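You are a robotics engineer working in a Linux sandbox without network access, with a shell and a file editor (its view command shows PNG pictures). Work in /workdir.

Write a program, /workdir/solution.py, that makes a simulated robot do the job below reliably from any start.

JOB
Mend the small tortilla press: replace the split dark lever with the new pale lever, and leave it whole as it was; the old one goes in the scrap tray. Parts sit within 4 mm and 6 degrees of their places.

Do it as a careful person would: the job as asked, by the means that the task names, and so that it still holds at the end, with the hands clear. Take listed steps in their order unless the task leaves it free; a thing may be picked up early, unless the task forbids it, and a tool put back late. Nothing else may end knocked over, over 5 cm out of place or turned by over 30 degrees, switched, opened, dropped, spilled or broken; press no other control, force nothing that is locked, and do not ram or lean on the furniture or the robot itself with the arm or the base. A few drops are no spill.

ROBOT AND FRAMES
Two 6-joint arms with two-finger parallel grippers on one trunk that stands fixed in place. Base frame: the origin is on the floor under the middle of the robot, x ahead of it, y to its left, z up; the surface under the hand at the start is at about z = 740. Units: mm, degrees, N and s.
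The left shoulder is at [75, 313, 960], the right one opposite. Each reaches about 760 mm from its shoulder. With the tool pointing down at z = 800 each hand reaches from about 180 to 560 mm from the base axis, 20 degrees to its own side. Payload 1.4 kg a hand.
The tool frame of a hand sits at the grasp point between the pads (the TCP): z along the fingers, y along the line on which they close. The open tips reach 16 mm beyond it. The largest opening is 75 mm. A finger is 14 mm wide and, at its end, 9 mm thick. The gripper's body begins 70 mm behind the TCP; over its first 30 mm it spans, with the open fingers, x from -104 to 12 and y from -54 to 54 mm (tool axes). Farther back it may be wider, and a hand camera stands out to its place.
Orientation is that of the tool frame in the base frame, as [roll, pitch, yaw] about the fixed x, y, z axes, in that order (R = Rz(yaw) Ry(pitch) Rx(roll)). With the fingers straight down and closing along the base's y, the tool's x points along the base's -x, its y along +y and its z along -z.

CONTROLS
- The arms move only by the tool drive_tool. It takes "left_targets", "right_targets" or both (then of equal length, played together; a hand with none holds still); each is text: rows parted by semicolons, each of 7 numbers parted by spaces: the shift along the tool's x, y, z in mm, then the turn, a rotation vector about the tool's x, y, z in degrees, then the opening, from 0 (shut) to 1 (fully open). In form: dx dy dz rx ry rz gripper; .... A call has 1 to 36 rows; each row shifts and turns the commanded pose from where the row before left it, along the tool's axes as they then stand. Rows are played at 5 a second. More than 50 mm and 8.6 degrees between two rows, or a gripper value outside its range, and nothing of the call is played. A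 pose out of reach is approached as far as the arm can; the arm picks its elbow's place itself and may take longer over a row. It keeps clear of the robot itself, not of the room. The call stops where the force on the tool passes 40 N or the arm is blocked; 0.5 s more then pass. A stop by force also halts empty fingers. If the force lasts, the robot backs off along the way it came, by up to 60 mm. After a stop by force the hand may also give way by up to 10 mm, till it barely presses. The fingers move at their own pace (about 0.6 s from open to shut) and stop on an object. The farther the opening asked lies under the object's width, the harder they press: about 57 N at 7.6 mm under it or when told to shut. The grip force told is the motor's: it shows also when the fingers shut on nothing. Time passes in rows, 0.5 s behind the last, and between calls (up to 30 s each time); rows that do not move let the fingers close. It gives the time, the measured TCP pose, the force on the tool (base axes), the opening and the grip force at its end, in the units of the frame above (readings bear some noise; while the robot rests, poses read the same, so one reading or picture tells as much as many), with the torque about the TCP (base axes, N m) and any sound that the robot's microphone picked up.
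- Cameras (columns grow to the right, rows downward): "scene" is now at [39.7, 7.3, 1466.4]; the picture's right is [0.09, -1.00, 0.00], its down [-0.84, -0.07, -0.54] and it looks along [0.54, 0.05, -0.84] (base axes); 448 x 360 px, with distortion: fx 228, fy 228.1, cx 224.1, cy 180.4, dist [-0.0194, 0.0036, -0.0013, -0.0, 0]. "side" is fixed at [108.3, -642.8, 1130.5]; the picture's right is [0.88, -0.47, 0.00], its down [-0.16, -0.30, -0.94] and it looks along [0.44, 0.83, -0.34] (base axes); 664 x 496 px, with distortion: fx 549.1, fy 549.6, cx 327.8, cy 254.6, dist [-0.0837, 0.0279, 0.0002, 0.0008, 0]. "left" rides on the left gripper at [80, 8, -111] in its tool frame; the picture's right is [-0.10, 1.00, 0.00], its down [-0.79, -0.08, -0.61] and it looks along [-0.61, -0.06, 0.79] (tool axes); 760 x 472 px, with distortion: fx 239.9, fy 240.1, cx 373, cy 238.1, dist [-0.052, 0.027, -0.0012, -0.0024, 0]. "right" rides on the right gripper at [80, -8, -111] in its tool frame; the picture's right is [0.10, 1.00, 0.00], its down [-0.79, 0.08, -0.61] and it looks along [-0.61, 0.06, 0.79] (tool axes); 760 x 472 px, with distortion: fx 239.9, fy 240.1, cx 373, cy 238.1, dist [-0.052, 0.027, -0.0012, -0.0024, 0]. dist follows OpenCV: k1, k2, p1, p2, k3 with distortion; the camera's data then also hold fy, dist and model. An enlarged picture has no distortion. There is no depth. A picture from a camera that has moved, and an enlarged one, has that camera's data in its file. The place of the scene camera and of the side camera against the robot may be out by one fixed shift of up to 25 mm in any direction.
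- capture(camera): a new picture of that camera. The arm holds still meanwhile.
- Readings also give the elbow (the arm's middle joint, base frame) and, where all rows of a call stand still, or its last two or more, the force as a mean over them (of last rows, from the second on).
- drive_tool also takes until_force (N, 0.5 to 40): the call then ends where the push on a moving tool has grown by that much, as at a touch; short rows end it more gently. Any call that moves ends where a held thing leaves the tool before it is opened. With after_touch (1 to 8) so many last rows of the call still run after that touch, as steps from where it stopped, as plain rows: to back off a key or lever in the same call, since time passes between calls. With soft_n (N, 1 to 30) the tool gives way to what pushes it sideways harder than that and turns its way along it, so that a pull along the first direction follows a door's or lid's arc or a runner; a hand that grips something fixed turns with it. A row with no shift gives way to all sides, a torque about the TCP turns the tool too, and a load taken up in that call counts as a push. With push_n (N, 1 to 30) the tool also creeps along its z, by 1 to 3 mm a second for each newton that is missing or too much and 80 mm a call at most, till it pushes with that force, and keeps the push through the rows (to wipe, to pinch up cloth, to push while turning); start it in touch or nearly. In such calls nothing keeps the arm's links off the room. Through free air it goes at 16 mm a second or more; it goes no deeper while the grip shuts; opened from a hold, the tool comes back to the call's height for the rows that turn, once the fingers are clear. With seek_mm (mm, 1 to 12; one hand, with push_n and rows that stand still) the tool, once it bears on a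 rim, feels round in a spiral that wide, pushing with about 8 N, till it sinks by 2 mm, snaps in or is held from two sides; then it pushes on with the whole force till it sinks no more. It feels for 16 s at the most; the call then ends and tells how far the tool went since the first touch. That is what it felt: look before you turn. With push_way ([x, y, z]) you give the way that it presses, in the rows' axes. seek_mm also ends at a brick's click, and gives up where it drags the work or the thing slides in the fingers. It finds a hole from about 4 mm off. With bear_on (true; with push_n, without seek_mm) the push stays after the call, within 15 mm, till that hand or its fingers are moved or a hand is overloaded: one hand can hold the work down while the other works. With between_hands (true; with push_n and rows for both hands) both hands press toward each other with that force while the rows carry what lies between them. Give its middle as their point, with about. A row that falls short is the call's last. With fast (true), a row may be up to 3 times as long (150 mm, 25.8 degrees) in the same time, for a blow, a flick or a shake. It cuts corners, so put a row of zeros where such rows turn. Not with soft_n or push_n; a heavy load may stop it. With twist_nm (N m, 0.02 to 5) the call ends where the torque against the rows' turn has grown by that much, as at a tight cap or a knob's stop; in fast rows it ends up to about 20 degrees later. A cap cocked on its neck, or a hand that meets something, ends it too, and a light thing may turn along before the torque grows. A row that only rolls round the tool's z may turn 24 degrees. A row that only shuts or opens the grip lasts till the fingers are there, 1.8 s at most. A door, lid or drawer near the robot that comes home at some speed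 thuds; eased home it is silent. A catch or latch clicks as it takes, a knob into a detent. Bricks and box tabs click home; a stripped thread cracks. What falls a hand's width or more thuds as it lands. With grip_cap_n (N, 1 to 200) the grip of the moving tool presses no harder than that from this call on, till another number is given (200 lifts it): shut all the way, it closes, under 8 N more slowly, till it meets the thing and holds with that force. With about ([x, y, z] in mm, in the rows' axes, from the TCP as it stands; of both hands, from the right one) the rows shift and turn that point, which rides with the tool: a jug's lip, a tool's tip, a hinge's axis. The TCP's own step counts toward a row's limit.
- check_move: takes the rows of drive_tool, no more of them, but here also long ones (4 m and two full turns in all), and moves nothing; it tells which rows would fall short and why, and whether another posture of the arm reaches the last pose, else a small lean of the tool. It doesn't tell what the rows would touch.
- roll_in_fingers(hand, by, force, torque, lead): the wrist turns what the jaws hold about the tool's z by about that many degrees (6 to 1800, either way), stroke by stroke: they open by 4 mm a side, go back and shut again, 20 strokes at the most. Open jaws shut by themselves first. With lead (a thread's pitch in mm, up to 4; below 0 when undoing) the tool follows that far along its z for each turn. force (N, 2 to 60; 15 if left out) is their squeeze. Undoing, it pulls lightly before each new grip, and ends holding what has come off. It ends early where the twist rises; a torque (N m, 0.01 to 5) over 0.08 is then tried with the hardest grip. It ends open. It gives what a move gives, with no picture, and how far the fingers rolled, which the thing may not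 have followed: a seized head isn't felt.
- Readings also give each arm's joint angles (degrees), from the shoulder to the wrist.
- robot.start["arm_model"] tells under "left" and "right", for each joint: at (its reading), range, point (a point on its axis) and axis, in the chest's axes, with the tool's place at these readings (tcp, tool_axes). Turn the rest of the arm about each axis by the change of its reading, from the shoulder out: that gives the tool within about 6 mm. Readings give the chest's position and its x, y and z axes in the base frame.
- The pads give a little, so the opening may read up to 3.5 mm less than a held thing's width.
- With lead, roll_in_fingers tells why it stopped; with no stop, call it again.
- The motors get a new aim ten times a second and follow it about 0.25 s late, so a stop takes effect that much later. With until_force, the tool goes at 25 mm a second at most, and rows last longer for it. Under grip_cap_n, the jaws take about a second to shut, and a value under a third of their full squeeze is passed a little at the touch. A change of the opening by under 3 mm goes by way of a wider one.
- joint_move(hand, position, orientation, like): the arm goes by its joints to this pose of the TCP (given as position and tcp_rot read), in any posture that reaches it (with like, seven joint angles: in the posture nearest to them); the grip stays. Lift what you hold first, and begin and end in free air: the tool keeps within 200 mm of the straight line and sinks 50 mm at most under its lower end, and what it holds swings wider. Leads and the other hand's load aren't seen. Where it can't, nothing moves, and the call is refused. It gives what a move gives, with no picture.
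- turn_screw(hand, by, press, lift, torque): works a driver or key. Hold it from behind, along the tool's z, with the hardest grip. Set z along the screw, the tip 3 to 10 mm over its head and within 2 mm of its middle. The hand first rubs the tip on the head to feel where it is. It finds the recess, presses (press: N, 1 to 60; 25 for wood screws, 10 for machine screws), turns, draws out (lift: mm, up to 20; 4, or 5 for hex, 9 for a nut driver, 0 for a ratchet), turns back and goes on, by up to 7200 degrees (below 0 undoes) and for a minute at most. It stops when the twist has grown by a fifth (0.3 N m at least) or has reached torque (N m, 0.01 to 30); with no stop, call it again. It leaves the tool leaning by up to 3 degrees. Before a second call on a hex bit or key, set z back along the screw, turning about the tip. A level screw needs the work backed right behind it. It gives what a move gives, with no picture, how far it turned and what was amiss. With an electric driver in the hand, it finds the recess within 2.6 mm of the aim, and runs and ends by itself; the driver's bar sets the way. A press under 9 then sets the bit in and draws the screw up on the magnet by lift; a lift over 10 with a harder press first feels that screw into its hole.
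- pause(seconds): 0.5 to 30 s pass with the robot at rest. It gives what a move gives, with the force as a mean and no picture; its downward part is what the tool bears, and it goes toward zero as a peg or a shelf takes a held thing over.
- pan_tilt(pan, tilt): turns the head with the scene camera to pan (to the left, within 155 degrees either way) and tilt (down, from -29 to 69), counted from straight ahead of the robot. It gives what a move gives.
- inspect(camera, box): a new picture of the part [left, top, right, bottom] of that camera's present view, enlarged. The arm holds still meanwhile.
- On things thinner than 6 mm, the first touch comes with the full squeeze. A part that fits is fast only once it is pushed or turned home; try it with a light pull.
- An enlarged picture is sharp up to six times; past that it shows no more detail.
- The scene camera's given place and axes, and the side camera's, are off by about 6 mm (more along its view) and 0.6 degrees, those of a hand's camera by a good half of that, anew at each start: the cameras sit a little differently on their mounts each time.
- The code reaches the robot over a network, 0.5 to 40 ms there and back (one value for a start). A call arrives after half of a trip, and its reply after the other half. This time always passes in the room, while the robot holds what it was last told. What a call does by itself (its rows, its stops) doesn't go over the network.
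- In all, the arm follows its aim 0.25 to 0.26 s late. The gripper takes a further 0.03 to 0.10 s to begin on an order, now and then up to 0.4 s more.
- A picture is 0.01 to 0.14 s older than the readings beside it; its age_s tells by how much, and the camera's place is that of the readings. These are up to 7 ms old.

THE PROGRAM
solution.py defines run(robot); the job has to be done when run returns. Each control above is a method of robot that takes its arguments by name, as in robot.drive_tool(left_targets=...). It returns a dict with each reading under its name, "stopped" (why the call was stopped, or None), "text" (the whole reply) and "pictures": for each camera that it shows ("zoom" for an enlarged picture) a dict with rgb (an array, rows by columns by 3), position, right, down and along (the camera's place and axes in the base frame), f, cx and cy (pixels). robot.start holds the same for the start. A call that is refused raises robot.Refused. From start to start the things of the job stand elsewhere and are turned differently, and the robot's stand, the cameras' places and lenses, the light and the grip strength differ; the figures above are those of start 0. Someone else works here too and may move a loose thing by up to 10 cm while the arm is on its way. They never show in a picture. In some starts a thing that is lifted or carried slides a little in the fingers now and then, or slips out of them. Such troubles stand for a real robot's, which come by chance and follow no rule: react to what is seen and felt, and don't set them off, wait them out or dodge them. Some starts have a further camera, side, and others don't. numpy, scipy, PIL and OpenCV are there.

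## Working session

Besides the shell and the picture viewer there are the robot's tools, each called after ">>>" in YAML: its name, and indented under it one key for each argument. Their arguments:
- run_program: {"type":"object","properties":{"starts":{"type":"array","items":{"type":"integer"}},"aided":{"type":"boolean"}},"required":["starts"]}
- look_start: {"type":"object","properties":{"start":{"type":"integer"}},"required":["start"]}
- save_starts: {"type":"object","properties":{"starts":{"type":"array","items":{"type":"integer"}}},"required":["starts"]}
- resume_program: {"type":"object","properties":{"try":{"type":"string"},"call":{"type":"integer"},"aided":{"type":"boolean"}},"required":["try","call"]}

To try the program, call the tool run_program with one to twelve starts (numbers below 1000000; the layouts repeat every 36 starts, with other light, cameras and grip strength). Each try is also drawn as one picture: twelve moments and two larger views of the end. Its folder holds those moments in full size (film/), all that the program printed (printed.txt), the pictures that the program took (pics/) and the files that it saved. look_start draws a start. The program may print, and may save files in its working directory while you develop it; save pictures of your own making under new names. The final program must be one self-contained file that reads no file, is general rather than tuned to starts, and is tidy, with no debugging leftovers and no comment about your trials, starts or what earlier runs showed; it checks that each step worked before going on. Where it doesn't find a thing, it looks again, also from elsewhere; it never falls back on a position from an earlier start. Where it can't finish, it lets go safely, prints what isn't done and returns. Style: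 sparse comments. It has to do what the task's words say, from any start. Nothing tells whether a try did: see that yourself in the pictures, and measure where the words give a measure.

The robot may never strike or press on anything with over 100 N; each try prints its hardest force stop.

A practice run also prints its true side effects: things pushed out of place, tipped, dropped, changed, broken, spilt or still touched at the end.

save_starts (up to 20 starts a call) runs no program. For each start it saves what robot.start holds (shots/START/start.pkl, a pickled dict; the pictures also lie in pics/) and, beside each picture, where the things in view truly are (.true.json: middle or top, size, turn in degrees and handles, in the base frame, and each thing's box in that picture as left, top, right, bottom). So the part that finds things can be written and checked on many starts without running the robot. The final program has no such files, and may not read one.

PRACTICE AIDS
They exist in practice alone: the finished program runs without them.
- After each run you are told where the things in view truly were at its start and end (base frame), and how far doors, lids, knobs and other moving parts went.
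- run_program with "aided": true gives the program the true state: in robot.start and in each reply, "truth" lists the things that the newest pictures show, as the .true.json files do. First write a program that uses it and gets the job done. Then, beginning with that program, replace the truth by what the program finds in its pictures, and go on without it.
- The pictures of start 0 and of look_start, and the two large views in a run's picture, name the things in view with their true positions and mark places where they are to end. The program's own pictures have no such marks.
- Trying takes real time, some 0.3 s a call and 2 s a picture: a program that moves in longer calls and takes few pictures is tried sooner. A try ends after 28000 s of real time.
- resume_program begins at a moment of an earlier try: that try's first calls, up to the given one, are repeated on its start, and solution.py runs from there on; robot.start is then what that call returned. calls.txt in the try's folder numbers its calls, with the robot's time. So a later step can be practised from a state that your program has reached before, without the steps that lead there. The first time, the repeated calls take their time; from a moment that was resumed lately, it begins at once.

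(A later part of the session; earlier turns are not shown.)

View /workdir/runs/074_start492/film.png

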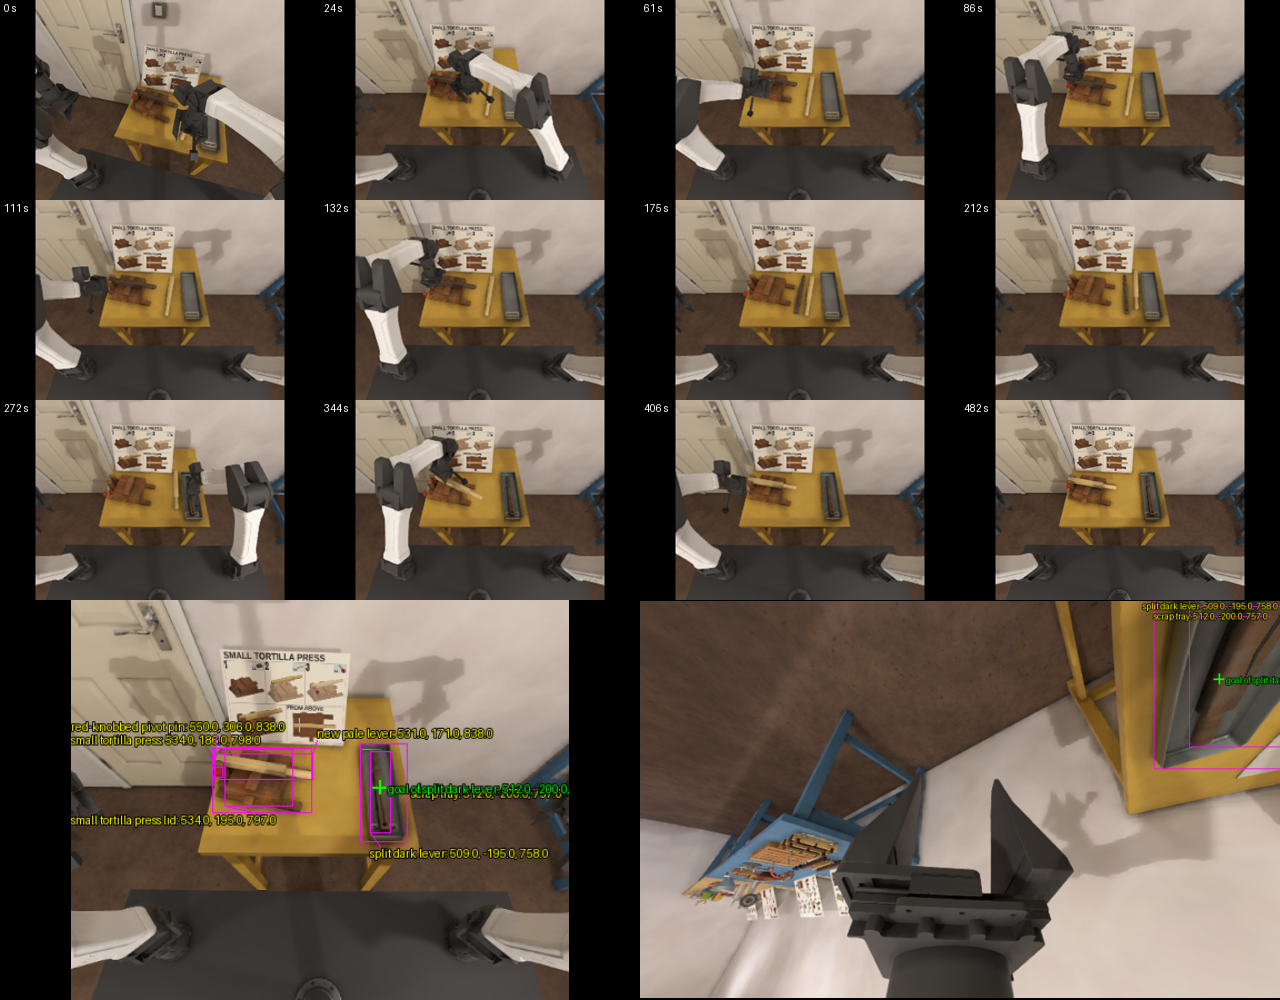

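>>> run_program:
  starts: [496,497,498,499,500,501,502,503,504,505,506,507]

```text
start 496: the program ran to its end; ended at 563 s after 326 calls; force stops 0; side effects: none; picture: runs/075_start496/film.png
truly, at the start (base frame, mm): small tortilla press middle [479.0, 64.0, 798.0], turned -73.0 degrees; new pale lever middle [546.0, -175.0, 754.0], turned -2.0 degrees; red-knobbed pivot pin middle [436.0, 176.0, 838.0], turned -73.0 degrees; split dark lever middle [483.0, 49.0, 838.0], turned -73.0 degrees; mend tray top [512.0, -300.0, 744.0], turned -90.0 degrees; small tortilla press lid middle [475.0, 71.0, 797.0], turned to -0.0 degrees (shut 0.0, open 105.0); scrap tray middle [512.0, -300.0, 757.0], turned -90.0 degrees
truly, at the end (base frame, mm): small tortilla press middle [479.0, 64.0, 798.0], turned -73.0 degrees; new pale lever middle [484.0, 49.0, 838.0], turned -73.0 degrees; red-knobbed pivot pin middle [436.0, 176.0, 838.0], turned -73.0 degrees; split dark lever middle [518.0, -306.0, 758.0], turned 180.0 degrees; mend tray top [512.0, -300.0, 744.0], turned -90.0 degrees; scrap tray middle [512.0, -300.0, 757.0], turned -90.0 degrees
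truly, parts that move: small tortilla press lid turns from 0 (shut) to 105 (open) degrees: -0 at the start, -0 to -0 on the way, -0 at the end
Setback: the pale lever isn't where it was.
Setback: the left arm fell short: stopped in row 10 (left hand): the held thing left the tool; the commanded pose is now the measured one.
Done: the pale lever is pinned in the press and the dark one lies in the scrap tray.

start 497: the program ran to its end; ended at 321 s after 193 calls; force stops 0; side effects: none; picture: runs/075_start497/film.png
truly, at the start (base frame, mm): small tortilla press middle [477.0, 212.0, 798.0], turned -57.0 degrees; new pale lever middle [435.0, -8.0, 754.0], turned 9.0 degrees; red-knobbed pivot pin middle [405.0, 307.0, 838.0], turned -57.0 degrees; split dark lever middle [486.0, 199.0, 838.0], turned -57.0 degrees; mend tray top [462.0, -150.0, 744.0], turned -90.0 degrees; small tortilla press lid middle [471.0, 217.0, 797.0], turned to -0.0 degrees (shut 0.0, open 105.0); scrap tray middle [462.0, -150.0, 757.0], turned -90.0 degrees
truly, at the end (base frame, mm): small tortilla press middle [477.0, 212.0, 798.0], turned -57.0 degrees; new pale lever middle [487.0, 199.0, 838.0], turned -57.0 degrees; red-knobbed pivot pin middle [405.0, 308.0, 838.0], turned -57.0 degrees; split dark lever middle [465.0, -148.0, 758.0], turned 0.0 degrees; mend tray top [462.0, -150.0, 744.0], turned -90.0 degrees; small tortilla press lid middle [471.0, 217.0, 797.0], turned to -0.0 degrees (shut 0.0, open 105.0); scrap tray middle [462.0, -150.0, 757.0], turned -90.0 degrees
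truly, parts that move: small tortilla press lid turns from 0 (shut) to 105 (open) degrees: -0 at the start, -0 to -0 on the way, -0 at the end
Done: the pale lever is pinned in the press and the dark one lies in the scrap tray.

start 498: the program ran to its end; ended at 368 s after 227 calls; force stops 0; side effects: none; picture: runs/075_start498/film.png
truly, at the start (base frame, mm): small tortilla press middle [495.0, 195.0, 798.0], turned -58.0 degrees; new pale lever middle [423.0, -37.0, 754.0], turned -8.0 degrees; red-knobbed pivot pin middle [424.0, 292.0, 838.0], turned -58.0 degrees; split dark lever middle [504.0, 182.0, 838.0], turned -58.0 degrees; mend tray top [462.0, -150.0, 744.0], turned -90.0 degrees; small tortilla press lid middle [489.0, 201.0, 797.0], turned to -0.0 degrees (shut 0.0, open 105.0); scrap tray middle [462.0, -150.0, 757.0], turned -90.0 degrees
truly, at the end (base frame, mm): small tortilla press middle [495.0, 195.0, 798.0], turned -58.0 degrees; new pale lever middle [504.0, 182.0, 838.0], turned -58.0 degrees; red-knobbed pivot pin middle [424.0, 292.0, 838.0], turned -58.0 degrees; split dark lever middle [464.0, -148.0, 758.0], turned 0.0 degrees; mend tray top [462.0, -150.0, 744.0], turned -90.0 degrees; small tortilla press lid middle [489.0, 201.0, 797.0], turned to -0.0 degrees (shut 0.0, open 105.0)
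truly, parts that move: small tortilla press lid turns from 0 (shut) to 105 (open) degrees: -0 at the start, -0 to -0 on the way, -0 at the end
Done: the pale lever is pinned in the press and the dark one lies in the scrap tray.

start 499: the program ran to its end; ended at 369 s after 198 calls; force stops 0; side effects: none; picture: runs/075_start499/film.png
truly, at the start (base frame, mm): small tortilla press middle [507.0, 127.0, 798.0], turned -74.0 degrees; new pale lever middle [440.0, -79.0, 754.0], turned 5.0 degrees; red-knobbed pivot pin middle [466.0, 240.0, 838.0], turned -74.0 degrees; split dark lever middle [512.0, 112.0, 838.0], turned -74.0 degrees; mend tray top [462.0, -250.0, 744.0], turned -90.0 degrees; scrap tray middle [462.0, -250.0, 757.0], turned -90.0 degrees; small tortilla press lid middle [503.0, 134.0, 797.0], turned to -0.0 degrees (shut 0.0, open 105.0)
truly, at the end (base frame, mm): small tortilla press middle [507.0, 127.0, 798.0], turned -74.0 degrees; new pale lever middle [513.0, 112.0, 838.0], turned -74.0 degrees; red-knobbed pivot pin middle [466.0, 240.0, 838.0], turned -73.0 degrees; split dark lever middle [461.0, -254.0, 758.0], turned -180.0 degrees; mend tray top [462.0, -250.0, 744.0], turned -90.0 degrees; scrap tray middle [462.0, -250.0, 757.0], turned -90.0 degrees
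truly, parts that move: small tortilla press lid turns from 0 (shut) to 105 (open) degrees: -0 at the start, -0 to -0 on the way, -0 at the end
Done: the pale lever is pinned in the press and the dark one lies in the scrap tray.

start 500: the program ran to its end; ended at 352 s after 206 calls; force stops 0; side effects: none; picture: runs/075_start500/film.png
truly, at the start (base frame, mm): small tortilla press middle [504.0, 103.0, 798.0], turned -97.0 degrees; new pale lever middle [440.0, -124.0, 754.0], turned 6.0 degrees; red-knobbed pivot pin middle [511.0, 224.0, 838.0], turned -97.0 degrees; split dark lever middle [502.0, 88.0, 838.0], turned -97.0 degrees; mend tray top [462.0, -250.0, 744.0], turned -90.0 degrees; scrap tray middle [462.0, -250.0, 757.0], turned -90.0 degrees; small tortilla press lid middle [503.0, 112.0, 797.0], turned to -0.0 degrees (shut 0.0, open 105.0)
truly, at the end (base frame, mm): small tortilla press middle [504.0, 103.0, 798.0], turned -97.0 degrees; new pale lever middle [502.0, 87.0, 838.0], turned -98.0 degrees; red-knobbed pivot pin middle [511.0, 223.0, 838.0], turned -98.0 degrees; split dark lever middle [471.0, -251.0, 758.0], turned 179.0 degrees; mend tray top [462.0, -250.0, 744.0], turned -90.0 degrees; scrap tray middle [462.0, -250.0, 757.0], turned -90.0 degrees
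truly, parts that move: small tortilla press lid turns from 0 (shut) to 105 (open) degrees: -0 at the start, -0 to -0 on the way, -0 at the end
Done: the pale lever is pinned in the press and the dark one lies in the scrap tray.

start 501: the program ran to its end; ended at 384 s after 228 calls; force stops 0; side effects: none; picture: runs/075_start501/film.png
truly, at the start (base frame, mm): small tortilla press middle [405.0, 92.0, 798.0], turned -62.0 degrees; new pale lever middle [464.0, -123.0, 754.0], turned -2.0 degrees; red-knobbed pivot pin middle [341.0, 194.0, 838.0], turned -62.0 degrees; split dark lever middle [412.0, 78.0, 838.0], turned -62.0 degrees; mend tray top [412.0, -250.0, 744.0], turned -90.0 degrees; small tortilla press lid middle [400.0, 98.0, 797.0], turned to -0.0 degrees (shut 0.0, open 105.0); scrap tray middle [412.0, -250.0, 757.0], turned -90.0 degrees
truly, at the end (base frame, mm): small tortilla press middle [405.0, 92.0, 798.0], turned -62.0 degrees; new pale lever middle [413.0, 78.0, 838.0], turned -62.0 degrees; red-knobbed pivot pin middle [342.0, 194.0, 838.0], turned -62.0 degrees; split dark lever middle [407.0, -247.0, 758.0], turned 1.0 degrees; mend tray top [412.0, -250.0, 744.0], turned -90.0 degrees; scrap tray middle [412.0, -250.0, 757.0], turned -90.0 degrees
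truly, parts that move: small tortilla press lid turns from 0 (shut) to 105 (open) degrees: -0 at the start, -0 to -0 on the way, -0 at the end
Done: the pale lever is pinned in the press and the dark one lies in the scrap tray.

start 502: the program ran to its end; ended at 430 s after 262 calls; force stops 0; side effects: none; picture: runs/075_start502/film.png
truly, at the start (base frame, mm): small tortilla press middle [430.0, 34.0, 798.0], turned -87.0 degrees; new pale lever middle [392.0, -198.0, 754.0], turned 0.0 degrees; red-knobbed pivot pin middle [415.0, 153.0, 838.0], turned -87.0 degrees; split dark lever middle [431.0, 19.0, 838.0], turned -87.0 degrees; mend tray top [412.0, -300.0, 744.0], turned -90.0 degrees; small tortilla press lid middle [428.0, 42.0, 797.0], turned to -0.0 degrees (shut 0.0, open 105.0); scrap tray middle [412.0, -300.0, 757.0], turned -90.0 degrees
truly, at the end (base frame, mm): small tortilla press middle [430.0, 34.0, 798.0], turned -87.0 degrees; new pale lever middle [432.0, 18.0, 838.0], turned -87.0 degrees; red-knobbed pivot pin middle [416.0, 153.0, 838.0], turned -87.0 degrees; split dark lever middle [416.0, -301.0, 758.0], turned 179.0 degrees; mend tray top [412.0, -300.0, 744.0], turned -90.0 degrees; scrap tray middle [412.0, -300.0, 757.0], turned -90.0 degrees
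truly, parts that move: small tortilla press lid turns from 0 (shut) to 105 (open) degrees: -0 at the start, -0 to -0 on the way, -0 at the end
Done: the pale lever is pinned in the press and the dark one lies in the scrap tray.

start 503: the program ran to its end; ended at 381 s after 220 calls; force stops 0; side effects: none; picture: runs/075_start503/film.png
truly, at the start (base frame, mm): small tortilla press middle [357.0, 62.0, 798.0], turned -83.0 degrees; new pale lever middle [351.0, -132.0, 754.0], turned -5.0 degrees; red-knobbed pivot pin middle [334.0, 180.0, 838.0], turned -83.0 degrees; split dark lever middle [359.0, 47.0, 838.0], turned -83.0 degrees; mend tray top [362.0, -250.0, 744.0], turned -90.0 degrees; small tortilla press lid middle [354.0, 70.0, 797.0], turned to -0.0 degrees (shut 0.0, open 105.0); scrap tray middle [362.0, -250.0, 757.0], turned -90.0 degrees; leaflet middle [694.0, 48.0, 873.0], turned -85.0 degrees
truly, at the end (base frame, mm): small tortilla press middle [357.0, 62.0, 798.0], turned -83.0 degrees; new pale lever middle [359.0, 46.0, 838.0], turned -83.0 degrees; red-knobbed pivot pin middle [334.0, 180.0, 838.0], turned -83.0 degrees; split dark lever middle [376.0, -263.0, 758.0], turned 180.0 degrees; mend tray top [362.0, -253.0, 744.0], turned -90.0 degrees; scrap tray middle [362.0, -253.0, 757.0], turned -90.0 degrees
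truly, parts that move: small tortilla press lid turns from 0 (shut) to 105 (open) degrees: -0 at the start, -0 to -0 on the way, -0 at the end
Done: the pale lever is pinned in the press and the dark one lies in the scrap tray.

start 504: the program ran to its end; ended at 382 s after 216 calls; force stops 0; side effects: none; picture: runs/075_start504/film.png
truly, at the start (base frame, mm): small tortilla press middle [483.0, 148.0, 798.0], turned -110.0 degrees; new pale lever middle [479.0, -69.0, 754.0], turned -178.0 degrees; red-knobbed pivot pin middle [517.0, 264.0, 838.0], turned -111.0 degrees; split dark lever middle [477.0, 134.0, 838.0], turned -110.0 degrees; mend tray top [462.0, -200.0, 744.0], turned -90.0 degrees; small tortilla press lid middle [484.0, 157.0, 797.0], turned to -0.0 degrees (shut 0.0, open 105.0); scrap tray middle [462.0, -200.0, 757.0], turned -90.0 degrees
truly, at the end (base frame, mm): small tortilla press middle [483.0, 148.0, 798.0], turned -110.0 degrees; new pale lever middle [477.0, 134.0, 838.0], turned -111.0 degrees; red-knobbed pivot pin middle [517.0, 264.0, 838.0], turned -110.0 degrees; split dark lever middle [464.0, -199.0, 758.0], turned 180.0 degrees; mend tray top [462.0, -200.0, 744.0], turned -90.0 degrees; scrap tray middle [462.0, -200.0, 757.0], turned -90.0 degrees; small tortilla press lid middle [484.0, 157.0, 797.0], turned to -0.0 degrees (shut 0.0, open 105.0)
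truly, parts that move: small tortilla press lid turns from 0 (shut) to 105 (open) degrees: -0 at the start, -0 to -0 on the way, -0 at the end
Done: the pale lever is pinned in the press and the dark one lies in the scrap tray.

start 505: the program ran to its end; ended at 361 s after 205 calls; force stops 0; side effects: none; picture: runs/075_start505/film.png
truly, at the start (base frame, mm): small tortilla press middle [545.0, 127.0, 798.0], turned -54.0 degrees; new pale lever middle [547.0, -87.0, 754.0], turned -2.0 degrees; red-knobbed pivot pin middle [467.0, 218.0, 838.0], turned -54.0 degrees; split dark lever middle [554.0, 114.0, 838.0], turned -54.0 degrees; mend tray top [512.0, -200.0, 744.0], turned -90.0 degrees; small tortilla press lid middle [538.0, 132.0, 797.0], turned to -0.0 degrees (shut 0.0, open 105.0); scrap tray middle [512.0, -200.0, 757.0], turned -90.0 degrees
truly, at the end (base frame, mm): small tortilla press middle [545.0, 127.0, 798.0], turned -54.0 degrees; new pale lever middle [554.0, 113.0, 838.0], turned -54.0 degrees; red-knobbed pivot pin middle [467.0, 218.0, 838.0], turned -54.0 degrees; split dark lever middle [513.0, -200.0, 758.0], turned -180.0 degrees; mend tray top [512.0, -200.0, 744.0], turned -90.0 degrees; scrap tray middle [512.0, -200.0, 757.0], turned -90.0 degrees
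truly, parts that move: small tortilla press lid turns from 0 (shut) to 105 (open) degrees: -0 at the start, -0 to -0 on the way, -0 at the end
Done: the pale lever is pinned in the press and the dark one lies in the scrap tray.

start 506: the program ran to its end; ended at 373 s after 209 calls; force stops 0; side effects: none; picture: runs/075_start506/film.png
truly, at the start (base frame, mm): small tortilla press middle [336.0, 95.0, 798.0], turned -125.0 degrees; new pale lever middle [329.0, -152.0, 754.0], turned -4.0 degrees; red-knobbed pivot pin middle [398.0, 198.0, 838.0], turned -125.0 degrees; split dark lever middle [327.0, 83.0, 838.0], turned -125.0 degrees; mend tray top [362.0, -250.0, 744.0], turned -90.0 degrees; small tortilla press lid middle [339.0, 103.0, 797.0], turned to -0.0 degrees (shut 0.0, open 105.0); scrap tray middle [362.0, -250.0, 757.0], turned -90.0 degrees; leaflet middle [655.0, 66.0, 873.0], turned -88.0 degrees
truly, at the end (base frame, mm): small tortilla press middle [336.0, 95.0, 798.0], turned -125.0 degrees; new pale lever middle [327.0, 83.0, 838.0], turned -126.0 degrees; red-knobbed pivot pin middle [399.0, 198.0, 838.0], turned -125.0 degrees; split dark lever middle [359.0, -252.0, 758.0], turned -179.0 degrees; mend tray top [362.0, -250.0, 744.0], turned -90.0 degrees; scrap tray middle [362.0, -250.0, 757.0], turned -90.0 degrees; small tortilla press lid middle [339.0, 103.0, 797.0], turned to -0.0 degrees (shut 0.0, open 105.0)
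truly, parts that move: small tortilla press lid turns from 0 (shut) to 105 (open) degrees: -0 at the start, -0 to -0 on the way, -0 at the end
Done: the pale lever is pinned in the press and the dark one lies in the scrap tray.

start 507: the program ran to its end; ended at 370 s after 208 calls; force stops 0; side effects: none; picture: runs/075_start507/film.png
truly, at the start (base frame, mm): small tortilla press middle [461.0, 182.0, 798.0], turned -111.0 degrees; new pale lever middle [457.0, -48.0, 754.0], turned 3.0 degrees; red-knobbed pivot pin middle [496.0, 297.0, 838.0], turned -111.0 degrees; split dark lever middle [455.0, 167.0, 838.0], turned -111.0 degrees; mend tray top [462.0, -150.0, 744.0], turned -90.0 degrees; scrap tray middle [462.0, -150.0, 757.0], turned -90.0 degrees; small tortilla press lid middle [462.0, 190.0, 797.0], turned to -0.0 degrees (shut 0.0, open 105.0)
truly, at the end (base frame, mm): small tortilla press middle [461.0, 182.0, 798.0], turned -111.0 degrees; new pale lever middle [456.0, 167.0, 838.0], turned -111.0 degrees; red-knobbed pivot pin middle [497.0, 297.0, 838.0], turned -111.0 degrees; split dark lever middle [475.0, -147.0, 758.0], turned -180.0 degrees; mend tray top [462.0, -150.0, 744.0], turned -90.0 degrees; small tortilla press lid middle [462.0, 190.0, 797.0], turned to -0.0 degrees (shut 0.0, open 105.0)
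truly, parts that move: small tortilla press lid turns from 0 (shut) to 105 (open) degrees: -0 at the start, -0 to -0 on the way, -0 at the end
Done: the pale lever is pinned in the press and the dark one lies in the scrap tray.
```

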